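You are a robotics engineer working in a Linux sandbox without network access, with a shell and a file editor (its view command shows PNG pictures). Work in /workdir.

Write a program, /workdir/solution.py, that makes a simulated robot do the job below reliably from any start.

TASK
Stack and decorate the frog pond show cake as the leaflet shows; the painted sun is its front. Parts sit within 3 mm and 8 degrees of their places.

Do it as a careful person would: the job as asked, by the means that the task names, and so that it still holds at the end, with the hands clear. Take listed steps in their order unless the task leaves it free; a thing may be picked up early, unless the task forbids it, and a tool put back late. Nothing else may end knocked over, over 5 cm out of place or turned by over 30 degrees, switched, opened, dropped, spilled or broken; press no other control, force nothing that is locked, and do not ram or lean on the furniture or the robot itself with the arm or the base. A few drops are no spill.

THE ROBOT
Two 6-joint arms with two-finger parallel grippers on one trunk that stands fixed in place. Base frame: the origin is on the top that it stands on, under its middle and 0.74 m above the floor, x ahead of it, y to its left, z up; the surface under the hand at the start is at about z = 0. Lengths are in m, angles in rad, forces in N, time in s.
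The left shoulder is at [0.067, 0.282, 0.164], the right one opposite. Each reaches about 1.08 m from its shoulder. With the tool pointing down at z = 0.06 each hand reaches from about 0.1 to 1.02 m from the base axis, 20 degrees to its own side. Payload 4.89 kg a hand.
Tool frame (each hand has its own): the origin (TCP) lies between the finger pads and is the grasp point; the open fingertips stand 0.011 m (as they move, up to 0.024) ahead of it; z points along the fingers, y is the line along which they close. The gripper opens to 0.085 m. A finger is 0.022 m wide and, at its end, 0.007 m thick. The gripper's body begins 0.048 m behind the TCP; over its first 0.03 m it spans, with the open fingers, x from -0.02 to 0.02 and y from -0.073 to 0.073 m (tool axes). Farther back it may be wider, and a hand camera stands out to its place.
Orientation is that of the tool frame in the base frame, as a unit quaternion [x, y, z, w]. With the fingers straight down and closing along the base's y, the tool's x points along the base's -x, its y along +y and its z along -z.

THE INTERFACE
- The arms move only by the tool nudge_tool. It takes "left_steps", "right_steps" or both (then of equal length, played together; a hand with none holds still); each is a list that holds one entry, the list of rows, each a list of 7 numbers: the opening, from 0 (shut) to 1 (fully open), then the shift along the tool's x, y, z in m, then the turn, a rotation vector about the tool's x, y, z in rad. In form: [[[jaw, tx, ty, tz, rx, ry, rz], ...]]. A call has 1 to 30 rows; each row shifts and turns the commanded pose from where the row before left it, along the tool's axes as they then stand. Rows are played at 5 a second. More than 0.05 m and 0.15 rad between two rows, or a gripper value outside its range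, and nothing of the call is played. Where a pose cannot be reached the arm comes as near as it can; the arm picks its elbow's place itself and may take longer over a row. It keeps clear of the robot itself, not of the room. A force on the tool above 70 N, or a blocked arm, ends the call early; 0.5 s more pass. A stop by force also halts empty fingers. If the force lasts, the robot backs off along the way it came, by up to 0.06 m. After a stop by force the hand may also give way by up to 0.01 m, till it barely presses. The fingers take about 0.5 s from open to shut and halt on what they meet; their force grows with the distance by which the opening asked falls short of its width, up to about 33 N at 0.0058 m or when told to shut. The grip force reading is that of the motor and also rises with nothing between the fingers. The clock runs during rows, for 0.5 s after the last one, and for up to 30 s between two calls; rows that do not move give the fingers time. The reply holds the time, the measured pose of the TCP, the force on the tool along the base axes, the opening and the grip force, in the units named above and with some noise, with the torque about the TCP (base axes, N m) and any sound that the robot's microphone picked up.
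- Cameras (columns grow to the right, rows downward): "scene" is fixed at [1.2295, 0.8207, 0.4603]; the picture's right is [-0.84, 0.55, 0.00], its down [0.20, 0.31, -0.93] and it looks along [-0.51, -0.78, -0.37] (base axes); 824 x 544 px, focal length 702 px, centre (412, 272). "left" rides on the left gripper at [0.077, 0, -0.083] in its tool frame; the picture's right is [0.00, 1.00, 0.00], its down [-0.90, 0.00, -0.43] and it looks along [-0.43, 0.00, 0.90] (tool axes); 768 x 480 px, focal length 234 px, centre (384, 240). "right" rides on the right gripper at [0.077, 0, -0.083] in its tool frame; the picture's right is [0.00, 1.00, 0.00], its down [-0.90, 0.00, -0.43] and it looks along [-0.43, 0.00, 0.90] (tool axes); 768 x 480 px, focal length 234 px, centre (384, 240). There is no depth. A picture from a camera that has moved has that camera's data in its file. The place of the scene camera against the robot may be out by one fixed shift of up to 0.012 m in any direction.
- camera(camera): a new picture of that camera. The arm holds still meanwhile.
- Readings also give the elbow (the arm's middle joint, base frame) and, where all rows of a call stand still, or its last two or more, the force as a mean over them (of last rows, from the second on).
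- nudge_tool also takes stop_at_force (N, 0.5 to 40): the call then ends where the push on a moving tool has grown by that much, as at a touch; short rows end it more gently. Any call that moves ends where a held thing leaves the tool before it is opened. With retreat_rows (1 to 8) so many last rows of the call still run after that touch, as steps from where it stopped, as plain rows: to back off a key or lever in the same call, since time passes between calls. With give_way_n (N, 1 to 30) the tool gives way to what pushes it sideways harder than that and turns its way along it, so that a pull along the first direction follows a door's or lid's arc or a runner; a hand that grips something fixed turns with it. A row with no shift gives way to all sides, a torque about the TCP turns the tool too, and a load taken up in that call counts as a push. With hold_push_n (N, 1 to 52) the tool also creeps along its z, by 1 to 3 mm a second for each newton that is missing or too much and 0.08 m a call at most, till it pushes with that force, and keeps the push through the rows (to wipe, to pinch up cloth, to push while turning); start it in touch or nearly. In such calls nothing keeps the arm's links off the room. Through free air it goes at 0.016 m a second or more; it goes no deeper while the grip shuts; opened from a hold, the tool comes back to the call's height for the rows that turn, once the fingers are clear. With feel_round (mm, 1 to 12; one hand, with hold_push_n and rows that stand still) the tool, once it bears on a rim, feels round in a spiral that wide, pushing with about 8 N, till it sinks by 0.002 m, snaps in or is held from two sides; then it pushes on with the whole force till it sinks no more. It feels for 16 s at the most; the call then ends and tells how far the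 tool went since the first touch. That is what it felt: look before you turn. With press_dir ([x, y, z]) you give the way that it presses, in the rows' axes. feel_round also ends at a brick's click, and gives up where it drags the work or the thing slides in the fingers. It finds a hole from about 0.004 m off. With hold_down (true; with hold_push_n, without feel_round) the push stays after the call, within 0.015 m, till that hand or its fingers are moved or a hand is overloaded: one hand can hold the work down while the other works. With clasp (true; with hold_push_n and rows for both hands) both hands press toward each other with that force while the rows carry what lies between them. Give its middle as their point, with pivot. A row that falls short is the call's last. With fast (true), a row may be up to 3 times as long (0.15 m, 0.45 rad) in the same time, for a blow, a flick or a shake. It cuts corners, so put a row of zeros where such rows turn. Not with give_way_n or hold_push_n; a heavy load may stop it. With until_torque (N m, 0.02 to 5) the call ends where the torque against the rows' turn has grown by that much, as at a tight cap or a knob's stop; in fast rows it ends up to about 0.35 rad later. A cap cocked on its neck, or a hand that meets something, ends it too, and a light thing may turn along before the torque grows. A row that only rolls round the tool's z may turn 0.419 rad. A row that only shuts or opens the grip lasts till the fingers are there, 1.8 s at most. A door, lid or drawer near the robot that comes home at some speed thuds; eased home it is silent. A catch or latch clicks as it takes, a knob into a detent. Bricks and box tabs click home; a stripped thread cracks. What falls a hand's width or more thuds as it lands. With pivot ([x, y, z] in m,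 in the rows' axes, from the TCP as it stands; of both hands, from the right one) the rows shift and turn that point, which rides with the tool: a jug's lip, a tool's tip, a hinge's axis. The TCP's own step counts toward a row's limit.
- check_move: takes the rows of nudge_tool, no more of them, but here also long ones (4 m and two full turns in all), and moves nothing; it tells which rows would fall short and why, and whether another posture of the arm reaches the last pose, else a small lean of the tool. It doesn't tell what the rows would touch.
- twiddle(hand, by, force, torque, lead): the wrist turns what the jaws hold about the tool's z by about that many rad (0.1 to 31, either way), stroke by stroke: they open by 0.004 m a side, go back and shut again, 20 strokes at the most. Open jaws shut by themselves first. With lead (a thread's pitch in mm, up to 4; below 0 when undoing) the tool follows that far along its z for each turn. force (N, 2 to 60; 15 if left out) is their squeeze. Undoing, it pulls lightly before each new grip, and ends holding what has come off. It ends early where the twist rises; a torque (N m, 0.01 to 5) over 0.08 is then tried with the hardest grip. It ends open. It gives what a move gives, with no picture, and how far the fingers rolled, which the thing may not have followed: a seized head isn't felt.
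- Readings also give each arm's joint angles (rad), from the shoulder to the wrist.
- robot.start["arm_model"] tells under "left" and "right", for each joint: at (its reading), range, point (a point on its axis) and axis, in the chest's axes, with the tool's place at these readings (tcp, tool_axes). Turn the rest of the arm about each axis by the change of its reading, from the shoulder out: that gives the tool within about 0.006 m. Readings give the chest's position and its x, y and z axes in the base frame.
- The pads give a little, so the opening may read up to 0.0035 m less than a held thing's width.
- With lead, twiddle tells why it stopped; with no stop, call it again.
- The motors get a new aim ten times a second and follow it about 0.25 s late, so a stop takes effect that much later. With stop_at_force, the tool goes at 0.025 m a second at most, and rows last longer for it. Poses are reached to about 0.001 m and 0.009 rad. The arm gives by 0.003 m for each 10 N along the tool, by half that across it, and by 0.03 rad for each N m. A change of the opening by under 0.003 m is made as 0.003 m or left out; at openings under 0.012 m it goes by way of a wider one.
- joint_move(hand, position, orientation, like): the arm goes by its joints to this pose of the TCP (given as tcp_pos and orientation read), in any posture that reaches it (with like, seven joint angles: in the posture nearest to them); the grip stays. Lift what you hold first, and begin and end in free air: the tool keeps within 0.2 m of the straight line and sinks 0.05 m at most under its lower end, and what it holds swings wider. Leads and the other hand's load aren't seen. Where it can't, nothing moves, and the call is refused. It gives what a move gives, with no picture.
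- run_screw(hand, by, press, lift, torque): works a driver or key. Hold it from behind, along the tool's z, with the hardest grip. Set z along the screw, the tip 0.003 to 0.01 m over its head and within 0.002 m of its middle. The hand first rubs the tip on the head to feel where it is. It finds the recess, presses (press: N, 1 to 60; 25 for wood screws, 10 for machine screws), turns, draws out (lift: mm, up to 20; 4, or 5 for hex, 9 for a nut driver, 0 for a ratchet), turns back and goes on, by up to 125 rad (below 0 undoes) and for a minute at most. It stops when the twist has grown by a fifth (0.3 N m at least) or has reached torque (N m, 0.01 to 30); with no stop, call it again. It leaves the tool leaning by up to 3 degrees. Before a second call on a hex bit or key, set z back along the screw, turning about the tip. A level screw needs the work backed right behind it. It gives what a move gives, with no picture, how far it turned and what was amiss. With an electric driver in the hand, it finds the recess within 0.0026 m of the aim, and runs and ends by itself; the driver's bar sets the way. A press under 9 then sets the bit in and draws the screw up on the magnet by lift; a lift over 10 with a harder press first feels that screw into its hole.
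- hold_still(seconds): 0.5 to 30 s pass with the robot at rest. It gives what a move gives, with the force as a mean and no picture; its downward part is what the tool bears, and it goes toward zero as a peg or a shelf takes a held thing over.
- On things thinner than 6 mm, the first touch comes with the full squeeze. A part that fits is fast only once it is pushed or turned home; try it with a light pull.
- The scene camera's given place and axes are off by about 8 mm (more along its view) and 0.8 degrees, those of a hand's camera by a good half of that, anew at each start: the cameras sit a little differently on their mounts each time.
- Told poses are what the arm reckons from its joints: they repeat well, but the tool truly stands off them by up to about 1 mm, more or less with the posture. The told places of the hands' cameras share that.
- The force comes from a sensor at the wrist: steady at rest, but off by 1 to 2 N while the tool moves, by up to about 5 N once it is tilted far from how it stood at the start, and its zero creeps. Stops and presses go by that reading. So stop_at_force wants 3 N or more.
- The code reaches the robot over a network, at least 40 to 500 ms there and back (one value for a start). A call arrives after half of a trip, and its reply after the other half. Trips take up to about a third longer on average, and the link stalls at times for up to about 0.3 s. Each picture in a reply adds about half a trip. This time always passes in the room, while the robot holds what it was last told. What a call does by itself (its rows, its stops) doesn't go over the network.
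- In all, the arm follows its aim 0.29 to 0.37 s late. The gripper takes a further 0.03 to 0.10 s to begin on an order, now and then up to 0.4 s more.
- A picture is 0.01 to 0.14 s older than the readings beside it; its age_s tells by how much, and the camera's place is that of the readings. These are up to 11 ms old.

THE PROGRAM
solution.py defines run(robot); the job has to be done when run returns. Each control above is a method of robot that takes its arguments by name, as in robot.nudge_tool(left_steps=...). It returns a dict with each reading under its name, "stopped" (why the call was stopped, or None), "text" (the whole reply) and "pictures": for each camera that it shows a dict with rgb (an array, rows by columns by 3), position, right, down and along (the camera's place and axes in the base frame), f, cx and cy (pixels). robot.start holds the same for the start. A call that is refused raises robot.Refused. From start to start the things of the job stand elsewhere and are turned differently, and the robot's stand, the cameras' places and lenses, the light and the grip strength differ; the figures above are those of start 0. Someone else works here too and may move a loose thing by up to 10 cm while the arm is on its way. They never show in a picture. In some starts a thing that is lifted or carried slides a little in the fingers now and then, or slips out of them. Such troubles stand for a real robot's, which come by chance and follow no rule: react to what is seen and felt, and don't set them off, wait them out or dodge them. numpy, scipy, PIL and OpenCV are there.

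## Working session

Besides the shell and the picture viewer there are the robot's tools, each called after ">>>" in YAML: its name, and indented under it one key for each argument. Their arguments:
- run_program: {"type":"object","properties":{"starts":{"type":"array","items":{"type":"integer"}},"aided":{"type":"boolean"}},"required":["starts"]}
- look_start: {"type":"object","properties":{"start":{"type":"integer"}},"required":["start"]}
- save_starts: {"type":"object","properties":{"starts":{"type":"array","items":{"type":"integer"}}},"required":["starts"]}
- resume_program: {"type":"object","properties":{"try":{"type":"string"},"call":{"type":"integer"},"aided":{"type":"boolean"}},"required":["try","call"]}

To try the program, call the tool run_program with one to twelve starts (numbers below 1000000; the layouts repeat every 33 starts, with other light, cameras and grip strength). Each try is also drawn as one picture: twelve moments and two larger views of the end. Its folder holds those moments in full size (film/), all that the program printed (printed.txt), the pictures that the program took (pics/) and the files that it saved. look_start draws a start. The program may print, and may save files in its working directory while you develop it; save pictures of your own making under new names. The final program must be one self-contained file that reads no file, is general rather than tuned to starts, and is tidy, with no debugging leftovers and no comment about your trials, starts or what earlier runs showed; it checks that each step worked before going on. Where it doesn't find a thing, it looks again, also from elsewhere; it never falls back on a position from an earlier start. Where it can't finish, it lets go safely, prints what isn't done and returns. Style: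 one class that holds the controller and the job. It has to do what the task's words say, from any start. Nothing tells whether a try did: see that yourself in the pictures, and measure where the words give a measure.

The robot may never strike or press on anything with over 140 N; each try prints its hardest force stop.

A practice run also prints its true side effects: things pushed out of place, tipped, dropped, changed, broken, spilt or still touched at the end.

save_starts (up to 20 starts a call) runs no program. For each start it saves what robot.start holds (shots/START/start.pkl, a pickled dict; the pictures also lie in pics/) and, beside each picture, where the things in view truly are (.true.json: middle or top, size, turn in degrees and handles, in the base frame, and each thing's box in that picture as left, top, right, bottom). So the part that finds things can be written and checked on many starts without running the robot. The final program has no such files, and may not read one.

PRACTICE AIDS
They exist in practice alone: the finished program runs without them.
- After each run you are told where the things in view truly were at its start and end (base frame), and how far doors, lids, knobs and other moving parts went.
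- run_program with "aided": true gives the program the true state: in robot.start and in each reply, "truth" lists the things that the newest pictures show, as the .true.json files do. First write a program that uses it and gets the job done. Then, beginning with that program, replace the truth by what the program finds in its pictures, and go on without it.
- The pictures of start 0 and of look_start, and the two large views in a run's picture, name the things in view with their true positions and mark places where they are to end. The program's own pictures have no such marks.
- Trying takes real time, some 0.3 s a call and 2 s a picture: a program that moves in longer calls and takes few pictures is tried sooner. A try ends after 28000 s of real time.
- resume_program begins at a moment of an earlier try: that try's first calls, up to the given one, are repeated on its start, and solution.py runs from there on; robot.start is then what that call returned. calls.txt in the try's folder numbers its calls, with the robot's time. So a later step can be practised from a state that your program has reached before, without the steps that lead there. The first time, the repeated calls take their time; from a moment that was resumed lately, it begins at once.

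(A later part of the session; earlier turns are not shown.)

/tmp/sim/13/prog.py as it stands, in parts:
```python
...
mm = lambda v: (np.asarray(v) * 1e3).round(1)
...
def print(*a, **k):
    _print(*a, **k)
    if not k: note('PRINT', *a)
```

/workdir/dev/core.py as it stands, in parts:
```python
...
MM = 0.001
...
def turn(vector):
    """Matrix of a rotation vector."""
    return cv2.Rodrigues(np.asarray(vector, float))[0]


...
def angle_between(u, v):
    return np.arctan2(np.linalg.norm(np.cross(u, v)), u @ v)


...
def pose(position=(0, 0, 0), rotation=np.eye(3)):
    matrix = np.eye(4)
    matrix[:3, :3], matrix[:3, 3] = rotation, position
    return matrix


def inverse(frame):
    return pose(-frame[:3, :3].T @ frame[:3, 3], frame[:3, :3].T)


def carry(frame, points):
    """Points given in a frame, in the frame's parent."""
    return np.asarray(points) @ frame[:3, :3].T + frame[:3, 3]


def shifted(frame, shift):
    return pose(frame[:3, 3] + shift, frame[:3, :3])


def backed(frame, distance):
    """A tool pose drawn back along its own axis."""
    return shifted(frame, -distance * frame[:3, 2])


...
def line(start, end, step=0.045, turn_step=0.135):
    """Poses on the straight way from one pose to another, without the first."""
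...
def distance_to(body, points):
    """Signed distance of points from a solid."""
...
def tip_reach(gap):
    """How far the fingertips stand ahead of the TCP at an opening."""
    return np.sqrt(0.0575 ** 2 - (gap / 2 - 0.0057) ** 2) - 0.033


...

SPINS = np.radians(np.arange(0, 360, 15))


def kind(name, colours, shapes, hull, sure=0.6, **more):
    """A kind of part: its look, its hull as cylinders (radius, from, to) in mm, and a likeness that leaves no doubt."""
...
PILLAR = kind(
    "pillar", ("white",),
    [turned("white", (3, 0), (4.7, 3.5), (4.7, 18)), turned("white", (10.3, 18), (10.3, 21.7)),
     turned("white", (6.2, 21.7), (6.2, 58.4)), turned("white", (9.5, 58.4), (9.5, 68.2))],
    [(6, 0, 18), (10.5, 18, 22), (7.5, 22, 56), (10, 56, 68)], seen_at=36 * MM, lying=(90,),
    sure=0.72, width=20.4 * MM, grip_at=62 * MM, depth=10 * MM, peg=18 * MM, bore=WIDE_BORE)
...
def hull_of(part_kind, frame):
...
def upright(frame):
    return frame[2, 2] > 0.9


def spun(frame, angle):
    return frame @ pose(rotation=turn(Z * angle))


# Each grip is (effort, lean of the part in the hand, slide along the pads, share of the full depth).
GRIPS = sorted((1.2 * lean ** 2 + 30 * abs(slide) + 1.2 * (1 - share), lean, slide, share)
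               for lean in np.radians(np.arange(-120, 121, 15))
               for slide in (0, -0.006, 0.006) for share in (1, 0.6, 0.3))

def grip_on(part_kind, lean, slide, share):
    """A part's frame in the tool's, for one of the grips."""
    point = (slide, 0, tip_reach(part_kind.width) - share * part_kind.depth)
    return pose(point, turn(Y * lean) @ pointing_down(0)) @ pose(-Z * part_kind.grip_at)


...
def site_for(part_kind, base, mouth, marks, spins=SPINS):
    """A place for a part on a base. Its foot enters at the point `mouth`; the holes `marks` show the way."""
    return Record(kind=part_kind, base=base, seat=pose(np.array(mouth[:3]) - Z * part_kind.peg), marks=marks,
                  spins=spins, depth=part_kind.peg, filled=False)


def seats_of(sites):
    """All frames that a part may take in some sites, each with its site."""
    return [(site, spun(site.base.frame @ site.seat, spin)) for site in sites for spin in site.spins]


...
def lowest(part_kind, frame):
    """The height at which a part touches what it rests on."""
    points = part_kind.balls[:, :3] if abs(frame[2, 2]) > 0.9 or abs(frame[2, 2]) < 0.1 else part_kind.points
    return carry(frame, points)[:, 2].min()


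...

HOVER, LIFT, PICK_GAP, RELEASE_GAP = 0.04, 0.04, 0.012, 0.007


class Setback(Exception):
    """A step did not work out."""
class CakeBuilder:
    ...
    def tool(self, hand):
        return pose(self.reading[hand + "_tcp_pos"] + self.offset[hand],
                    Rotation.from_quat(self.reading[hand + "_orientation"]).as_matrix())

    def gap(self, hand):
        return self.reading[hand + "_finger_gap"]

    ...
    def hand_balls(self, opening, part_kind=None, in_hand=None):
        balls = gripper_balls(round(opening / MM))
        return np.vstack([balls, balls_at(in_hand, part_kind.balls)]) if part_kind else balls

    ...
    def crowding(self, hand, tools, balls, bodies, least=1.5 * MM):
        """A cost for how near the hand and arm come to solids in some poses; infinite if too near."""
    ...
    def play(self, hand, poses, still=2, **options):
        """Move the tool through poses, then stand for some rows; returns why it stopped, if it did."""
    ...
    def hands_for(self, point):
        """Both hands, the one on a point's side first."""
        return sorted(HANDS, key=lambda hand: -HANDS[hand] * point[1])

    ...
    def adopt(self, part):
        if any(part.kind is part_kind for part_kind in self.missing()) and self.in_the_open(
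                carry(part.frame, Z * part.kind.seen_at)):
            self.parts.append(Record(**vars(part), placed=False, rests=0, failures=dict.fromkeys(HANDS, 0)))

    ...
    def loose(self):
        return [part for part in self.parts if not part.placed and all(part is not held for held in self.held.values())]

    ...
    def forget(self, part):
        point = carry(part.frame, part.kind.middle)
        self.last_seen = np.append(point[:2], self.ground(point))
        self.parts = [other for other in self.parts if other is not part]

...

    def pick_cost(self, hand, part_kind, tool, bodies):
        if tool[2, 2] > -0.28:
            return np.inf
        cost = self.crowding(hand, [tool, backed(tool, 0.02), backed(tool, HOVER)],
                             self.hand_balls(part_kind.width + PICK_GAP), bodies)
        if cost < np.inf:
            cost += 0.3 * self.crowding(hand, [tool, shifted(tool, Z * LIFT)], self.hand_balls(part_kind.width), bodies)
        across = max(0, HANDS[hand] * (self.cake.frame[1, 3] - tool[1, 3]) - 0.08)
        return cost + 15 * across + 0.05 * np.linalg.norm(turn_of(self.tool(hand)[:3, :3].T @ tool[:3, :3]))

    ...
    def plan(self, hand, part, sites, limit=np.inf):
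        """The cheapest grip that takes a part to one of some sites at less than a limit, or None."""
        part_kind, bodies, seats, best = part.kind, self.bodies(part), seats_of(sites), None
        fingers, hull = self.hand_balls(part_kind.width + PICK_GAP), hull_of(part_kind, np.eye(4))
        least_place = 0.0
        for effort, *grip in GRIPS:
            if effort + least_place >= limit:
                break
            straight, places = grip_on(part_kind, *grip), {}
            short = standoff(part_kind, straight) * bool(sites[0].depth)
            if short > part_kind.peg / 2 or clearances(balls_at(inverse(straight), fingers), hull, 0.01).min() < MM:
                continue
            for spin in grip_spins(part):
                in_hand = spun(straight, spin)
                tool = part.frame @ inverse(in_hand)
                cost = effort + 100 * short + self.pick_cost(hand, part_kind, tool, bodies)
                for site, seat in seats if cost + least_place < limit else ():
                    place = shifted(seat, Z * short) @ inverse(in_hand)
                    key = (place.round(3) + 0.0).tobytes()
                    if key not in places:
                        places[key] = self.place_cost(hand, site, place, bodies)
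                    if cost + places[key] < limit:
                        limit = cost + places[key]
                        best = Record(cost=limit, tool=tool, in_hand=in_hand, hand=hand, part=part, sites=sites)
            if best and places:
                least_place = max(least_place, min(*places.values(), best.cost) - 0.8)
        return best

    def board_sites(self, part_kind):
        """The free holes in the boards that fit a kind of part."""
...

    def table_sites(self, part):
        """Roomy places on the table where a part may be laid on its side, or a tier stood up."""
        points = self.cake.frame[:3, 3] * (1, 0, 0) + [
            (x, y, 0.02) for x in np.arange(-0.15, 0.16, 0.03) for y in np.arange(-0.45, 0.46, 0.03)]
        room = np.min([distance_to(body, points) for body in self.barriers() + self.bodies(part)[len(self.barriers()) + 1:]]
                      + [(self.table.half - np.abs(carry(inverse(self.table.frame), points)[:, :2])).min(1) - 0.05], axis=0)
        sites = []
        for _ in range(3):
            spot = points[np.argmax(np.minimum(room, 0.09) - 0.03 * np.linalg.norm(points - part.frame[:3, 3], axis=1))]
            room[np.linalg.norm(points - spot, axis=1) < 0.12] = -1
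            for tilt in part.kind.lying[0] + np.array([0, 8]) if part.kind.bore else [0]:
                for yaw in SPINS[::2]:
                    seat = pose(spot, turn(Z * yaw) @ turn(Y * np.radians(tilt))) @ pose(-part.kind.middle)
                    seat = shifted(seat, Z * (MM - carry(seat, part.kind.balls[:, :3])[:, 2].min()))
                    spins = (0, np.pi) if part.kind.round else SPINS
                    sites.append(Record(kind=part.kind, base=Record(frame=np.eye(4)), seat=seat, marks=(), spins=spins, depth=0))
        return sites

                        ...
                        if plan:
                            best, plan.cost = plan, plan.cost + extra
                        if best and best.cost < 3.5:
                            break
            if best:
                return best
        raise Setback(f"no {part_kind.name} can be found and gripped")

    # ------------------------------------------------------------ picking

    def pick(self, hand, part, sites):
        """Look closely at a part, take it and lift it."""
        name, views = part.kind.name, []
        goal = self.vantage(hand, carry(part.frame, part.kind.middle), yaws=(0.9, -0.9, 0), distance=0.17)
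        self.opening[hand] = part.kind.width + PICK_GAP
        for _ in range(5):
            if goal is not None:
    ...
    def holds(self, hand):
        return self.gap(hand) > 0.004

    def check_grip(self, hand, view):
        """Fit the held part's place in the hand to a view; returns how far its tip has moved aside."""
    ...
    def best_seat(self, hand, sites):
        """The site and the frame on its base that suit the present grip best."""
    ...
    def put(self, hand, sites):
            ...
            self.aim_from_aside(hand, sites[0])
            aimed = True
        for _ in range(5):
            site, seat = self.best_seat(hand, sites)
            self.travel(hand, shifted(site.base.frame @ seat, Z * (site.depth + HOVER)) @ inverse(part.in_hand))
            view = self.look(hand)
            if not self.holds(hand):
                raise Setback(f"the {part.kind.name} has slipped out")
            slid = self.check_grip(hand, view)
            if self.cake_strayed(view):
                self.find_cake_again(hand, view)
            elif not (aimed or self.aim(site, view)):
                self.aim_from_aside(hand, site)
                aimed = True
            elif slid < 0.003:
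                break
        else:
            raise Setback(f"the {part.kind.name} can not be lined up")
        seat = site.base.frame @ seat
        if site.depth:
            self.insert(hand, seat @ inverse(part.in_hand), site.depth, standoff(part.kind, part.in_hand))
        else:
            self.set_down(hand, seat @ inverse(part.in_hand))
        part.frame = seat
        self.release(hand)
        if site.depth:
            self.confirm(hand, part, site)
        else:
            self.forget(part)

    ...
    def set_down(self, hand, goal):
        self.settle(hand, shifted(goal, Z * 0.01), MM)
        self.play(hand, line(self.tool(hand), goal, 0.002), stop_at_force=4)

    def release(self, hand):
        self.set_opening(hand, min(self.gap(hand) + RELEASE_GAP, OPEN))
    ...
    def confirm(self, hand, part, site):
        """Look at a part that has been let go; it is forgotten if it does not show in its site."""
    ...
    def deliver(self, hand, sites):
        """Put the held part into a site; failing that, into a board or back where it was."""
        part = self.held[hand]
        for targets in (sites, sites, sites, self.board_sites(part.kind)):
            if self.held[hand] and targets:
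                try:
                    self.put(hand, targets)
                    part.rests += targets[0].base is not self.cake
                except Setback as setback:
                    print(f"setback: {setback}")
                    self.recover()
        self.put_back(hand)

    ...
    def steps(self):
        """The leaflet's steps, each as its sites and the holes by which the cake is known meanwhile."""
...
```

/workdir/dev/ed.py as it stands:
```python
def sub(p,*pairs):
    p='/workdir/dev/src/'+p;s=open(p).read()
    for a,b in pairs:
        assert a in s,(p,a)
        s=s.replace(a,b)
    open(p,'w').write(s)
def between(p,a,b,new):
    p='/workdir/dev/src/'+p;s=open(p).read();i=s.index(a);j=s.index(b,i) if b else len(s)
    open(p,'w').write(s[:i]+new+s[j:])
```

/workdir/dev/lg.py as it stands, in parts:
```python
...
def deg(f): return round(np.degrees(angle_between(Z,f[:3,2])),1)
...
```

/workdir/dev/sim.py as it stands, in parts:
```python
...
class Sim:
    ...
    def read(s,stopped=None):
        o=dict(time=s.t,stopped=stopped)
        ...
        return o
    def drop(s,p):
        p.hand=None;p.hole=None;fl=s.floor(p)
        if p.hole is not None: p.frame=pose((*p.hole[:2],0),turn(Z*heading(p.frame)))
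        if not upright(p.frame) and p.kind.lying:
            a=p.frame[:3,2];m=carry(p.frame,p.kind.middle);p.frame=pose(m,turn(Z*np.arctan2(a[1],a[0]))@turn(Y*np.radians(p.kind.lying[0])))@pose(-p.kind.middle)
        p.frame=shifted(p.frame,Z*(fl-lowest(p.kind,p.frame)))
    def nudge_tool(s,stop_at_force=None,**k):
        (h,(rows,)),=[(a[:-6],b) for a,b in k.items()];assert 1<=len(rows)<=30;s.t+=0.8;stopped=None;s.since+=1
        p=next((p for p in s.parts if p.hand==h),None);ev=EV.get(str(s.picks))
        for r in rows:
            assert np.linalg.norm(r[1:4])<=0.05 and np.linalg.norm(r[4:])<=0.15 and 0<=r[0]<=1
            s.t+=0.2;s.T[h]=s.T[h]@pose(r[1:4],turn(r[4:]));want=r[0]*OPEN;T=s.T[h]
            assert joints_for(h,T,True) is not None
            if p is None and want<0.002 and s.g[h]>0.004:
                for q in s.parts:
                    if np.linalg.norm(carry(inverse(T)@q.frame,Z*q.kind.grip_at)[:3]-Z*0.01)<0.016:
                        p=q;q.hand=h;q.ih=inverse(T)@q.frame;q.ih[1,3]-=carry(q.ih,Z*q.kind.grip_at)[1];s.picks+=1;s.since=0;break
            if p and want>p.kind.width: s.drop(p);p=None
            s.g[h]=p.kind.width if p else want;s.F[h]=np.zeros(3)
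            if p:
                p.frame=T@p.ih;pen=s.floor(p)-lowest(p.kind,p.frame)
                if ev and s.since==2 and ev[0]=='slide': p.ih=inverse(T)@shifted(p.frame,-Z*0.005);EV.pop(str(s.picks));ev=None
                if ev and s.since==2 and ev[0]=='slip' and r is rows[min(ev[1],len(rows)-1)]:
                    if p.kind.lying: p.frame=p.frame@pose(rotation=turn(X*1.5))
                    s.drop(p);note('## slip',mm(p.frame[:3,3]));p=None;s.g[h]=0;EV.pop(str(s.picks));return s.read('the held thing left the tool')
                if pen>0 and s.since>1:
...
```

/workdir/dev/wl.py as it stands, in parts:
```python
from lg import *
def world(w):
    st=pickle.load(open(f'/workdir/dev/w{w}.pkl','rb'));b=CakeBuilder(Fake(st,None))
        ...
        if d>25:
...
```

```bash
cd /workdir/dev; python - <<'E'
from ed import *
sub('30_models.py',
('''GRIPS = sorted((1.2 * lean ** 2 + 30 * abs(slide) + 1.2 * (1 - share), lean, slide, share)
               for lean in np.radians(np.arange(-120, 121, 15))''',
'''GRIPS = sorted((1.2 * min(lean ** 2, 1.2 * abs(lean)) + 30 * abs(slide) + 1.2 * (1 - share), lean, slide, share)
               for lean in np.radians(np.arange(-180, 180, 15))'''))
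between('80_job.py','    def table_sites','    # ------------------------------------------------------------ picking','''    def roomy_spots(self, part):
        """Some points over the table with much room round them, near a part."""
        points = self.cake.frame[:3, 3] * (1, 0, 0) + [
            (x, y, 0.02) for x in np.arange(-0.15, 0.19, 0.03) for y in np.arange(-0.48, 0.49, 0.03)]
        edge = (self.table.half - np.abs(carry(inverse(self.table.frame), points)[:, :2])).min(1)
        room = np.min([edge - 0.05] + [distance_to(body, points) for body in self.bodies(part)
                                       if body.frame[2, 3] > -0.04], axis=0)
        for _ in range(5):
            best = np.argmax(np.minimum(room, 0.09) - 0.03 * np.linalg.norm(points - part.frame[:3, 3], axis=1))
            if room[best] > part.kind.radius + 0.01:
                yield points[best]
            room[np.linalg.norm(points - points[best], axis=1) < 0.1] = -1

    def retake_cost(self, part_kind, seat, bodies):
        """The cost of taking a part from a seat with the hand leaning toward its head."""
        lean = max(angle_between(Z, seat[:3, 2]) - np.pi / 4, 0)
        grips = [spun(grip_on(part_kind, way * lean, 0, 1), spin) for way in (-1, 1) for spin in (0, np.pi)]
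        return min(self.pick_cost(hand, part_kind, shifted(seat, Z * 0.02) @ inverse(grip), bodies)
                   for hand in HANDS for grip in grips)

    def table_sites(self, part, tilts):
        """Places on the table where a part may be laid at some tilts, and from where it is easily taken again."""
        part_kind, bodies, options = part.kind, self.bodies(part), []
        for spot in self.roomy_spots(part):
            for yaw in SPINS[::2]:
                seats = [pose(spot, turn(Z * yaw) @ turn(Y * np.radians(tilt))) @ pose(-part_kind.middle) for tilt in tilts]
                seats = [shifted(seat, Z * (LAY_HEIGHT - lowest(part_kind, seat))) for seat in seats]
                options.append((self.retake_cost(part_kind, seats[-1], bodies), seats))
        spins = (0, np.pi) if part_kind.round else SPINS
        return [Record(kind=part_kind, base=Record(frame=np.eye(4)), seat=seat, marks=(), spins=spins, depth=0)
                for cost, seats in sorted(options, key=lambda option: option[0])[:20] if cost < 3 for seat in seats]

    def targets(self, part, sites):
        """Where a part may be taken, each with a price: to its sites, or to a rest where it can be gripped anew."""
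        part_kind = part.kind
        yield 0, lambda: sites
        yield 22 if upright(part.frame) else 2.5, lambda: self.board_sites(part_kind)
        if not part_kind.bore:
            yield 30, lambda: self.table_sites(part, [0])
        elif part.frame[2, 2] > -0.9:
            yield 30 if upright(part.frame) else 10, lambda: self.table_sites(part, part_kind.lying[:1])
        else:
            yield 3, lambda: self.table_sites(part, (part_kind.lying[0] + 5, 85))
            yield 14, lambda: self.table_sites(part, [180])

    def choose(self, sites):
        """The plan for the next part; those that have fallen over come first, while there is room on the cake."""
        parts = sorted((part for part in self.loose() if part.kind is sites[0].kind), key=lambda part: part.frame[1, 3])
        for standing in (False, True):
            best = None
            options = [(*target, part) for part in parts if upright(part.frame) == standing
                       for target in self.targets(part, sites)]
            for price, find_sites, part in sorted(options, key=lambda option: option[0]):
                if best and best.cost < max(price + 1, GOOD_PLAN):
                    break
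                targets = find_sites()
                for hand in self.hands_for(part.frame[:3, 3]):
                    if targets and not (best and best.cost < price + GOOD_PLAN):
                        extra = price + 2 * part.failures[hand]
                        plan = self.plan(hand, part, targets, best.cost - extra if best else np.inf)
                        if plan:
                            best, plan.cost = plan, plan.cost + extra
            if best:
                return best
        raise Setback(f"no {sites[0].kind.name} can be found and gripped")

''')
sub('80_job.py',
('''        if site.depth:
            self.confirm(hand, part, site)
        else:
            self.forget(part)
''','''        if site.depth:
            self.confirm(hand, part, site)
'''),
('''        self.play(hand, line(self.tool(hand), goal, 0.002), stop_at_force=4)

    def release''','''        self.play(hand, line(self.tool(hand), shifted(goal, -Z * LAY_HEIGHT), 0.002), stop_at_force=4)

    def release'''),
('''                    part.rests += targets[0].base is not self.cake
''',''))
sub('70_survey.py',("placed=False, rests=0, ","placed=False, "))
sub('60_motion.py',("HOVER, LIFT, PICK_GAP, RELEASE_GAP = 0.04, 0.04, 0.012, 0.007\n","HOVER, LIFT, LAY_HEIGHT, PICK_GAP, RELEASE_GAP = 0.04, 0.04, 0.004, 0.012, 0.007\nGOOD_PLAN = 3.5\n"))
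E
cat src/*.py > core.py
cat > t10.py <<'E'
from wl import *
for w in map(int,sys.argv[1:]):
    b=world(w)
    for p in b.parts:
        if deg(p.frame)>25:
            sites=[s for s,_ in b.steps() if s[0].kind is p.kind][0];keep=b.parts;b.parts=[q for q in keep if q is p or q.kind is not p.kind and (q.kind is not PILLAR or p.kind is PILLAR)]
            if p.kind is not PILLAR: b.parts+=[Record(kind=PILLAR,frame=b.cake.frame@s.seat,placed=True) for s in b.steps()[0][0]]
            for n in range(4):
                t=time.time()
                try: o=b.choose(sites)
                except Setback as e: print(w,e);break
                b.held[o.hand]=p;p.in_hand=o.in_hand;site,seat=b.best_seat(o.hand,o.sites);b.held[o.hand]=None;f=site.base.frame@seat
                where='cake' if site.base is b.cake else 'BOARD' if site.depth else 'TABLE'
                print(w,p.kind.name,p.frame[:3,3].round(3),deg(p.frame),o.hand,round(o.cost,1),'lean',180-deg(o.in_hand),'picktilt',180-deg(o.tool),'puttilt',180-deg(f@inverse(o.in_hand)),where,f[:3,3].round(3),deg(f),round(time.time()-t),'s',flush=True)
                if where=='cake': break
                p.frame=f
                if where=='TABLE':
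                    t=180 if deg(f)>170 else p.kind.lying[0];a=f[:3,2];c=carry(f,Z*p.kind.seen_at)
                    f=pose(c,turn(Z*np.arctan2(a[1],a[0]))@turn(Y*np.radians(t)))@pose(-Z*p.kind.seen_at);p.frame=shifted(f,Z*(-lowest(p.kind,f)))
            b.parts=[q for q in keep if q is not p]
E
export OMP_NUM_THREADS=1; (timeout 550 python t10.py 16 2 3 10 > o_a.txt 2>&1 &) ; timeout 550 python t10.py 13 9 18 > o_b.txt 2>&1; sleep 3; cat o_a.txt o_b.txt
```

```text
16 pillar [ 0.828 -0.229  0.01 ] 90.0 right 13.8 lean 90.0 picktilt 0.0 puttilt 0.0 TABLE [ 0.585 -0.133  0.014] 90.0 2 s
16 pillar [ 0.585 -0.133  0.01 ] 90.0 right 3.1 lean 60.0 picktilt 30.0 puttilt 60.0 cake [0.763 0.028 0.064] 0.0 2 s
16 lily pad [0.605 0.417 0.002] 57.0 left 2.4 lean 0.0 picktilt 57.0 puttilt 0.0 cake [0.808 0.08  0.064] 0.0 5 s
2 lily pad [0.701 0.168 0.028] 180.0 left 20.0 lean 180.0 picktilt 0.0 puttilt 0.0 TABLE [0.628 0.48  0.032] 180.0 31 s
2 lily pad [0.628 0.48  0.028] 180.0 left 19.9 lean 180.0 picktilt 0.0 puttilt 0.0 TABLE [0.628 0.48  0.032] 180.0 16 s
2 lily pad [0.628 0.48  0.028] 180.0 left 19.9 lean 180.0 picktilt 0.0 puttilt 0.0 TABLE [0.628 0.48  0.032] 180.0 17 s
2 lily pad [0.628 0.48  0.028] 180.0 left 19.9 lean 180.0 picktilt 0.0 puttilt 0.0 TABLE [0.628 0.48  0.032] 180.0 16 s
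3 pillar [ 0.688 -0.221  0.01 ] 90.0 right 17.6 lean 135.0 picktilt 45.0 puttilt 45.0 TABLE [ 0.633 -0.026  0.014] 90.0 2 s
3 pillar [ 0.633 -0.026  0.01 ] 90.0 right 3.0 lean 45.0 picktilt 45.0 puttilt 45.0 cake [0.811 0.021 0.064] 0.0 2 s
10 lily pad [0.932 0.288 0.002] 57.0 left 4.0 lean 60.0 picktilt 3.0 puttilt 60.0 cake [0.772 0.108 0.064] 0.0 1 s
13 lily pad [0.764 0.178 0.028] 180.0 left 20.1 lean 180.0 picktilt 0.0 puttilt 0.0 TABLE [0.878 0.48  0.032] 180.0 24 s
13 lily pad [0.878 0.48  0.028] 180.0 left 19.9 lean 180.0 picktilt 0.0 puttilt 0.0 TABLE [0.698 0.48  0.032] 180.0 14 s
13 lily pad [0.698 0.48  0.028] 180.0 left 19.9 lean 180.0 picktilt 0.0 puttilt 0.0 TABLE [0.698 0.48  0.032] 180.0 19 s
13 lily pad [0.698 0.48  0.028] 180.0 left 19.9 lean 180.0 picktilt 0.0 puttilt 0.0 TABLE [0.698 0.48  0.032] 180.0 19 s
13 water lily [1.005 0.358 0.001] 65.0 left 3.1 lean 30.0 picktilt 35.0 puttilt 30.0 cake [0.807 0.094 0.064] 0.0 4 s
9 water lily [0.65  0.144 0.001] 65.0 left 12.9 lean 75.0 picktilt 10.0 puttilt 10.0 TABLE [0.631 0.134 0.005] 65.0 2 s
9 water lily [0.631 0.134 0.001] 65.0 left 2.5 lean 15.0 picktilt 50.0 puttilt 15.0 cake [0.83  0.101 0.064] 0.0 5 s
9 water lily [0.768 0.46  0.035] 180.0 left 7.9 lean 120.0 picktilt 60.0 puttilt 35.0 TABLE [0.622 0.465 0.016] 85.0 16 s
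9 water lily [0.623 0.467 0.001] 65.0 left 2.0 lean 0.0 picktilt 65.0 puttilt 0.0 cake [0.83  0.101 0.064] 0.0 3 s
18 water lily [0.881 0.172 0.035] 180.0 left 19.1 lean 180.0 picktilt 0.0 puttilt 0.0 TABLE [0.635 0.48  0.039] 180.0 19 s
18 water lily [0.635 0.48  0.035] 180.0 left 8.1 lean 120.0 picktilt 60.0 puttilt 35.0 TABLE [0.618 0.48  0.016] 85.0 15 s
18 water lily [0.62  0.48  0.001] 65.0 left 2.1 lean 0.0 picktilt 65.0 puttilt 0.0 cake [0.83  0.119 0.064] 0.0 2 s
```

```bash
cd /workdir/dev; grep -n "width\|grip_at\|\.depth" src/*.py | grep -v "^src/40\|^src/10" | cut -c1-190; grep -h -o "finger_gap: [-0-9.]*" ../runs/00[4-9]*/calls.txt 2>/dev/null | sort | uniq -c | sort -k3 -n | head -5; head -c 600 ../runs/009_start0/calls.txt
```

```text
src/30_models.py:91:    sure=0.72, width=20.4 * MM, grip_at=62 * MM, depth=10 * MM, peg=18 * MM, bore=WIDE_BORE)
src/30_models.py:96:    sure=0.68, width=30.6 * MM, grip_at=24 * MM, depth=3.4 * MM, peg=18 * MM)
src/30_models.py:103:    sure=0.55, signs=("magenta", "green"), width=28 * MM, grip_at=26 * MM, depth=5 * MM, peg=18 * MM)
src/30_models.py:110:    sure=0.42, width=12.5 * MM, grip_at=68 * MM, depth=12 * MM, peg=16 * MM)
src/30_models.py:115:    sure=0.42, width=10.1 * MM, grip_at=52 * MM, depth=10 * MM, peg=16 * MM)
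src/30_models.py:123:    width=35.3 * MM, grip_at=26 * MM, depth=8 * MM, peg=12 * MM, bore=WIDE_BORE, round=False, spins=(0, np.pi))
src/30_models.py:130:    width=12 * MM, grip_at=80 * MM, depth=11 * MM, peg=8 * MM, bore=None, doubt=1)
src/30_models.py:136:    width=53.5 * MM, grip_at=30 * MM, depth=10 * MM, peg=31 * MM, bore=None, doubt=0.1)
src/30_models.py:166:    point = (slide, 0, tip_reach(part_kind.width) - share * part_kind.depth)
src/30_models.py:167:    return pose(point, turn(Y * lean) @ pointing_down(0)) @ pose(-Z * part_kind.grip_at)
src/30_models.py:178:    tips = carry(inverse(in_hand), [(x, 0, tip_reach(part_kind.width)) for x in (-0.011, 0.011)])
src/30_models.py:195:    return shifted(seat, Z * (standoff(site.kind, in_hand) if site.depth else 0)) @ inverse(in_hand)
src/60_motion.py:55:        foot, width, height = self.leaflet.frame, LEAFLET_SIZE[0] / 2 + self.leaflet.doubt, LEAFLET_SIZE[1] / 2
src/60_motion.py:58:                solid(sheet, (0.004, width, height), ALL_COLOURS),
src/60_motion.py:59:                solid(foot @ pose((-0.098, 0, 0)), (0.098, width, 0.004), ALL_COLOURS),
src/80_job.py:7:                             self.hand_balls(part_kind.width + PICK_GAP), bodies)
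src/80_job.py:9:            cost += 0.3 * self.crowding(hand, [tool, shifted(tool, Z * LIFT)], self.hand_balls(part_kind.width), bodies)
src/80_job.py:16:        return self.crowding(hand, [tool, backed(tool, 0.02), backed(tool, HOVER), shifted(tool, Z * (site.depth + HOVER))],
src/80_job.py:17:                             self.hand_balls(site.kind.width + RELEASE_GAP), bodies)
src/80_job.py:22:        fingers, hull = self.hand_balls(part_kind.width + PICK_GAP), hull_of(part_kind, np.eye(4))
src/80_job.py:28:            short = standoff(part_kind, straight) * bool(sites[0].depth)
src/80_job.py:53:                if all(distance_to(body, carry(site.base.frame @ site.seat, Z * (site.depth + 0.008))) > 0.025
src/80_job.py:128:        self.opening[hand] = part.kind.width + PICK_GAP
src/80_job.py:165:        across, pivot = tool[:3, 1], carry(before, Z * part_kind.grip_at)
src/80_job.py:213:            views = self.look_at(hand, carry(site.base.frame, site.seat[:3, 3] + Z * site.depth), yaws=yaws, distance=0.25)
src/80_job.py:227:            self.travel(hand, shifted(site.base.frame @ seat, Z * (site.depth + HOVER)) @ inverse(part.in_hand))
src/80_job.py:242:        if site.depth:
src/80_job.py:243:            self.insert(hand, seat @ inverse(part.in_hand), site.depth, standoff(part.kind, part.in_hand))
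src/80_job.py:248:        if site.depth:
src/80_job.py:301:        floor = seat[2, 3] + site.depth * bool(part_kind.bore)
1 1.5 s nudge_tool
2 3.3 s nudge_tool
3 3.6 s camera
4 6.2 s nudge_tool
5 8.5 s nudge_tool
6 8.8 s camera
7 12.5 s nudge_tool
8 12.8 s camera
9 17.4 s nudge_tool
10 17.7 s camera
11 24.1 s nudge_tool
12 24.4 s camera
13 29.2 s nudge_tool
14 29.5 s camera
15 32.5 s nudge_tool
16 32.8 s camera
17 35.9 s nudge_tool
18 36.2 s camera
19 41.7 s nudge_tool
20 44.3 s nudge_tool
21 44.5 s camera
22 48.1 s nudge_tool
23 48.5 s camera
24 52.6 s nudge_tool
25 52.9 s camera
26 59.5 s nudge_tool
27 59.9 s camera
28 63.5 s nudge_tool
29 63.9 s camera
30 66.8 s nudge_tool
31 67.2 s camera
32 70.3 s nudge_tool
```

```bash
cd /workdir/dev; python - <<'E'
from ed import *
import re
p='/workdir/dev/src/30_models.py';s=open(p).read()
s=re.sub(r"width=([\d.]+) \* MM, grip_at=([\d.]+) \* MM, depth=([\d.]+) \* MM",r"handle=handle_of(\1, \2, \3)",s)
open(p,'w').write(s)
sub('30_models.py',
('''SPINS = np.radians(np.arange(0, 360, 15))
''','''def handle_of(width, height, depth):
    """A place to grip a part: its width, its height on the part and how far the fingertips go past it, in mm."""
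    return Record(width=width * MM, height=height * MM, depth=depth * MM)


PEG_HANDLE = handle_of(6, 5.5, 6)
SPINS = np.radians(np.arange(0, 360, 15))
'''),
('def grip_on(part_kind, lean','def grip_on(handle, lean'),
('tip_reach(part_kind.width) - share * part_kind.depth','tip_reach(handle.width) - share * handle.depth'),
('pose(-Z * part_kind.grip_at)','pose(-Z * handle.height)'),
('[(x, 0, tip_reach(part_kind.width))','[(x, 0, tip_reach(part_kind.handle.width))'),
('spins=spins, depth=part_kind.peg, filled=False','spins=spins, depth=part_kind.peg, handle=part_kind.handle, filled=False'),
)
sub('80_job.py',
('def pick_cost(self, hand, part_kind, tool','def pick_cost(self, hand, handle, tool'),
('''        cost = self.crowding(hand, [tool, backed(tool, 0.02), backed(tool, HOVER)],
                             self.hand_balls(part_kind.width + PICK_GAP), bodies)''','''        cost = self.crowding(hand, [tool, backed(tool, 0.02), backed(tool, HOVER)],
                             self.hand_balls(handle.width + PICK_GAP), bodies)'''),
('self.hand_balls(part_kind.width), bodies','self.hand_balls(handle.width), bodies'),
('site.kind.width + RELEASE_GAP','site.handle.width + RELEASE_GAP'),
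('''        part_kind, bodies, seats, best = part.kind, self.bodies(part), seats_of(sites), None
        fingers, hull = self.hand_balls(part_kind.width + PICK_GAP), hull_of(part_kind, np.eye(4))
        least_place = 0.0
''','''        part_kind, handle, bodies, seats = part.kind, sites[0].handle, self.bodies(part), seats_of(sites)
        fingers, hull = self.hand_balls(handle.width + PICK_GAP), hull_of(part_kind, np.eye(4))
        best, least_place = None, 0.0
'''),
('grip_on(part_kind, *grip)','grip_on(handle, *grip)'),
('self.pick_cost(hand, part_kind, tool, bodies)','self.pick_cost(hand, handle, tool, bodies)'),
('spun(grip_on(part_kind, way * lean','spun(grip_on(part_kind.handle, way * lean'),
('min(self.pick_cost(hand, part_kind, shifted','min(self.pick_cost(hand, part_kind.handle, shifted'),
('''    def table_sites(self, part, tilts):
        """Places on the table where a part may be laid at some tilts, and from where it is easily taken again."""
        part_kind, bodies, options = part.kind, self.bodies(part), []
        for spot in self.roomy_spots(part):
            for yaw in SPINS[::2]:
                seats = [pose(spot, turn(Z * yaw) @ turn(Y * np.radians(tilt))) @ pose(-part_kind.middle) for tilt in tilts]
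                seats = [shifted(seat, Z * (LAY_HEIGHT - lowest(part_kind, seat))) for seat in seats]
                options.append((self.retake_cost(part_kind, seats[-1], bodies), seats))
        spins = (0, np.pi) if part_kind.round else SPINS
        return [Record(kind=part_kind, base=Record(frame=np.eye(4)), seat=seat, marks=(), spins=spins, depth=0)
                for cost, seats in sorted(options, key=lambda option: option[0])[:20] if cost < 3 for seat in seats]
''','''    def table_sites(self, part, tilt, handle):
        """Places on the table where a part may be laid at a tilt, and from where it is easily taken again."""
        part_kind, bodies = part.kind, self.bodies(part)
        seats = [pose(spot, turn(Z * yaw) @ turn(Y * np.radians(tilt))) @ pose(-part_kind.middle)
                 for spot in self.roomy_spots(part) for yaw in SPINS[::2]]
        seats = [shifted(seat, Z * (LAY_HEIGHT - carry(seat, part_kind.balls[:, :3])[:, 2].min())) for seat in seats]
        costs = [self.retake_cost(part_kind, seat, bodies) for seat in seats]
        return [Record(kind=part_kind, base=Record(frame=np.eye(4)), seat=seats[index], marks=(), depth=0,
                       handle=handle, spins=(0, np.pi) if part_kind.round else SPINS)
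                for index in np.argsort(costs)[:30] if costs[index] < 3]
'''),
('self.table_sites(part, [0])','self.table_sites(part, 0, part_kind.handle)'),
('self.table_sites(part, part_kind.lying[:1])','self.table_sites(part, part_kind.lying[0], part_kind.handle)'),
('self.table_sites(part, (part_kind.lying[0] + 5, 85))','self.table_sites(part, 70, PEG_HANDLE)'),
('self.table_sites(part, [180])','self.table_sites(part, 180, PEG_HANDLE)'),
('self.opening[hand] = part.kind.width + PICK_GAP','self.opening[hand] = sites[0].handle.width + PICK_GAP'),
('carry(before, Z * part_kind.grip_at)','carry(before, Z * part_kind.handle.height)'),
('return self.gap(hand) > 0.004','return self.gap(hand) > 0.0015'),
('slid = self.check_grip(hand, view)','slid = self.check_grip(hand, view) if site.depth else 0'),
)
E
cat src/*.py > core.py
export OMP_NUM_THREADS=1; (timeout 550 python t10.py 2 3 18 > o_a.txt 2>&1 &) ; timeout 550 python t10.py 13 9  > o_b.txt 2>&1; sleep 20; cat o_a.txt o_b.txt
```

```text
2 lily pad [0.701 0.168 0.028] 180.0 left 18.3 lean 165.0 picktilt 15.0 puttilt 15.0 TABLE [0.628 0.48  0.032] 180.0 31 s
2 lily pad [0.628 0.48  0.028] 180.0 left 7.9 lean 120.0 picktilt 60.0 puttilt 50.0 TABLE [0.617 0.487 0.012] 70.0 9 s
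2 lily pad [0.619 0.485 0.002] 57.0 left 2.4 lean 30.0 picktilt 27.0 puttilt 30.0 cake [0.774 0.12  0.064] 0.0 4 s
3 pillar [ 0.688 -0.221  0.01 ] 90.0 right 17.6 lean 135.0 picktilt 45.0 puttilt 45.0 TABLE [ 0.633 -0.026  0.014] 90.0 2 s
3 pillar [ 0.633 -0.026  0.01 ] 90.0 right 3.0 lean 45.0 picktilt 45.0 puttilt 45.0 cake [0.811 0.021 0.064] 0.0 2 s
18 water lily [0.881 0.172 0.035] 180.0 left 18.0 lean 150.0 picktilt 30.0 puttilt 30.0 TABLE [0.635 0.48  0.039] 180.0 19 s
18 water lily [0.635 0.48  0.035] 180.0 left 7.9 lean 120.0 picktilt 60.0 puttilt 50.0 TABLE [0.621 0.472 0.011] 70.0 15 s
18 water lily [0.622 0.472 0.001] 65.0 left 2.0 lean 0.0 picktilt 65.0 puttilt 0.0 cake [0.83  0.119 0.064] 0.0 2 s
13 lily pad [0.764 0.178 0.028] 180.0 left 18.0 lean 150.0 picktilt 30.0 puttilt 30.0 TABLE [ 0.608 -0.12   0.032] 180.0 23 s
13 lily pad [ 0.608 -0.12   0.028] 180.0 right 8.3 lean 120.0 picktilt 60.0 puttilt 50.0 TABLE [ 0.595 -0.12   0.012] 70.0 20 s
13 lily pad [ 0.597 -0.12   0.002] 57.0 right 2.1 lean 15.0 picktilt 42.0 puttilt 15.0 cake [ 0.8   -0.03   0.064] 0.0 3 s
13 water lily [1.005 0.358 0.001] 65.0 left 3.1 lean 30.0 picktilt 35.0 puttilt 30.0 cake [0.807 0.094 0.064] 0.0 4 s
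9 water lily [0.65  0.144 0.001] 65.0 left 12.9 lean 75.0 picktilt 10.0 puttilt 10.0 TABLE [0.631 0.134 0.009] 65.0 2 s
9 water lily [0.631 0.134 0.001] 65.0 left 2.5 lean 15.0 picktilt 50.0 puttilt 15.0 cake [0.83  0.101 0.064] 0.0 5 s
9 water lily [0.768 0.46  0.035] 180.0 left 8.0 lean 120.0 picktilt 60.0 puttilt 50.0 TABLE [0.622 0.466 0.011] 70.0 15 s
9 water lily [0.623 0.467 0.001] 65.0 left 2.0 lean 0.0 picktilt 65.0 puttilt 0.0 cake [0.83  0.101 0.064] 0.0 3 s
```

```bash
cd /workdir/dev; python - <<'E'
s=open('sim.py').read()
s=s.replace("""                    if np.linalg.norm(carry(inverse(T)@q.frame,Z*q.kind.grip_at)[:3]-Z*0.01)<0.016:
                        p=q;q.hand=h;q.ih=inverse(T)@q.frame;q.ih[1,3]-=carry(q.ih,Z*q.kind.grip_at)[1];s.picks+=1;s.since=0;break""",
"""                    q.h=PEG_HANDLE if q.frame[2,2]<-0.9 else q.kind.handle
                    if np.linalg.norm(carry(inverse(T)@q.frame,Z*q.h.height)[:3]-Z*0.015)<0.013:
                        p=q;q.hand=h;q.ih=inverse(T)@q.frame;q.ih[1,3]-=carry(q.ih,Z*q.h.height)[1];s.picks+=1;s.since=0;break""")
s=s.replace("p.kind.width","p.h.width").replace("if not upright(p.frame) and p.kind.lying:","if abs(p.frame[2,2])<0.9 and p.kind.lying:")
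open('sim.py','w').write(s)
E
cat > sh.sh <<'E'
grep -v "refit True\|aim True\|  in \|  grip\|^CHOOSE.*cost [012]\...\? cake\|conf True.*cake\|^PICK.*lean [01]5\? " $1 | cut -c1-170 | awk '/^END/{e=e" | "$0;next}{print}END{gsub(/END /,"",e);print e}'
E
(python sim.py 16 '{"2":["slide"],"3":["cake",2,[0.03,-0.05]],"7":["slip",3],"9":["part",5,[0.03,0.05],"water lily"]}' > o_a.txt 2>&1 &) ; timeout 570 python sim.py 13 '{"18":["cake",4,[0.04,0.04]],"20":["slip",1],"22":["slip",20]}' > o_b.txt 2>&1;  sh sh.sh /tmp/sim/16/notes.txt;echo; sh sh.sh /tmp/sim/13/notes.txt
```

```text
CHOOSE right pillar [ 828.1 -229.    12. ] 90.1 cost 13.76 TABLE cpu 2
PICK 0-8 pic1 right pillar [ 828.2 -229.    10.5] 90.0 sc 0.94 lean 90 gap 20.4 Fz 0.0
Traceback (most recent call last):
  File "/tmp/sim/16/prog.py", line 1959, in run
    main(b)
    ~~~~^^^
  File "/workdir/dev/sim.py", line 130, in main
    b.build()
    ~~~~~~~^^
  File "/tmp/sim/16/prog.py", line 1916, in build
    self.fill(sites)
    ~~~~~~~~~^^^^^^^
  File "/tmp/sim/16/prog.py", line 1878, in fill
    self.pick(plan.hand, plan.part, plan.sites)
    ~~~~~~~~~^^^^^^^^^^^^^^^^^^^^^^^^^^^^^^^^^^
  File "/tmp/sim/16/prog.py", line 1970, in g
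    o = f(self, *a, **k); after(self, o, pre, *a); return o
  File "/tmp/sim/16/prog.py", line 1654, in pick
    self.shift(hand, Z * LIFT, still=0)
    ~~~~~~~~~~^^^^^^^^^^^^^^^^^^^^^^^^^
  File "/tmp/sim/16/prog.py", line 1106, in shift
    self.move(hand, line(self.tool(hand), shifted(self.tool(hand), way), step), **options)
    ~~~~~~~~~^^^^^^^^^^^^^^^^^^^^^^^^^^^^^^^^^^^^^^^^^^^^^^^^^^^^^^^^^^^^^^^^^^^^^^^^^^^^^
  File "/tmp/sim/16/prog.py", line 1101, in move
    stopped = self.play(hand, poses, **options)
  File "/tmp/sim/16/prog.py", line 1092, in play
    self.reading = self.robot.nudge_tool(
                   ~~~~~~~~~~~~~~~~~~~~~^
  File "/tmp/sim/16/prog.py", line 1948, in f
    o = getattr(s.r, k)(**kw); s.n += 1
  File "/workdir/dev/sim.py", line 81, in nudge_tool
    if ev and s.since==ev[1] and ev[0] in('cake','part','board'):
                       ~~^^^
IndexError: list index out of range

PRINT ^^^^^^^^^^^^^^^^^^^^^^^^^^^^^
  File "/tmp/sim/16/prog.py", line 1948, in f
    o = getattr(s.r, k)(**kw); s.n += 1
  File "/workdir/dev/sim.py", line 81, in nudge_tool
    if ev and s.since==ev[1] and ev[0] in('cake','part','board'):
                       ~~^^^
IndexError: list index out of range

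cpu 6 sim 41.200000000000045 calls 21 pics 6


CHOOSE left lily pad [763.8 177.9  29.9] 179.4 cost 18.04 TABLE cpu 34
PICK 68-77 pic17 left lily pad [763.8 177.8  28. ] 180.0 sc 0.92 lean 150 gap 6.0 Fz 0.0
CHOOSE right lily pad [ 608.2 -120.    32. ] 180.0 cost 17.99 TABLE cpu 76
PICK 83-92 pic20 right lily pad [ 608.3 -120.    28. ] 180.0 sc 0.92 lean 150 gap 6.0 Fz 0.0
CHOOSE right lily pad [ 608.2 -120.    32. ] 180.0 cost 17.97 TABLE cpu 119
PICK 98-106 pic23 right lily pad [ 608.3 -120.    28. ] 180.0 sc 0.92 lean 150 gap 6.0 Fz 0.0
CHOOSE right lily pad [ 608.2 -120.    32. ] 180.0 cost 17.97 TABLE cpu 161
PICK 112-120 pic26 right lily pad [ 608.3 -120.    28. ] 180.0 sc 0.92 lean 150 gap 6.0 Fz 0.0
CHOOSE right lily pad [ 608.2 -120.    32. ] 180.0 cost 17.97 TABLE cpu 204
PICK 126-134 pic29 right lily pad [ 608.3 -120.1   28. ] 180.0 sc 0.92 lean 150 gap 6.0 Fz 0.0
CHOOSE right lily pad [ 608.2 -120.    32. ] 180.0 cost 17.97 TABLE cpu 244
PICK 140-148 pic32 right lily pad [ 608.3 -120.    28. ] 180.0 sc 0.92 lean 150 gap 6.0 Fz 0.0
CHOOSE right lily pad [ 608.2 -120.    32. ] 180.0 cost 17.97 TABLE cpu 285
PICK 154-162 pic35 right lily pad [ 608.3 -120.    28. ] 180.0 sc 0.92 lean 150 gap 6.0 Fz 0.0
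CHOOSE right lily pad [ 608.2 -120.    32. ] 180.0 cost 17.97 TABLE cpu 330
PICK 168-176 pic38 right lily pad [ 608.3 -120.    28. ] 180.0 sc 0.92 lean 150 gap 6.0 Fz 0.0
CHOOSE right lily pad [ 608.2 -120.    32. ] 180.0 cost 17.97 TABLE cpu 374
PICK 182-190 pic41 right lily pad [ 608.3 -120.    28. ] 180.0 sc 0.92 lean 150 gap 6.0 Fz 0.0
CHOOSE right lily pad [ 608.2 -120.    32. ] 180.0 cost 17.97 TABLE cpu 414
PICK 196-204 pic44 right lily pad [ 608.3 -120.    28. ] 180.0 sc 0.92 lean 150 gap 6.0 Fz 0.0
CHOOSE right lily pad [ 608.2 -120.    32. ] 180.0 cost 17.97 TABLE cpu 451
PICK 210-218 pic47 right lily pad [ 608.2 -120.    28. ] 180.0 sc 0.92 lean 150 gap 6.0 Fz 0.0
CHOOSE right lily pad [ 608.2 -120.    32. ] 180.0 cost 17.97 TABLE cpu 493
PICK 224-232 pic50 right lily pad [ 608.3 -120.    28. ] 180.0 sc 0.92 lean 150 gap 6.0 Fz 0.0
CHOOSE right lily pad [ 608.2 -120.    32. ] 180.0 cost 17.97 TABLE cpu 529
PICK 238-246 pic53 right lily pad [ 608.3 -120.    28. ] 180.0 sc 0.92 lean 150 gap 6.0 Fz 0.0
CHOOSE right lily pad [ 608.2 -120.    32. ] 180.0 cost 17.97 TABLE cpu 561
PICK 252-260 pic56 right lily pad [ 608.3 -120.    28. ] 180.0 sc 0.92 lean 150 gap 6.0 Fz 0.0
## move ['cake', 4, [0.04, 0.04]]
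```

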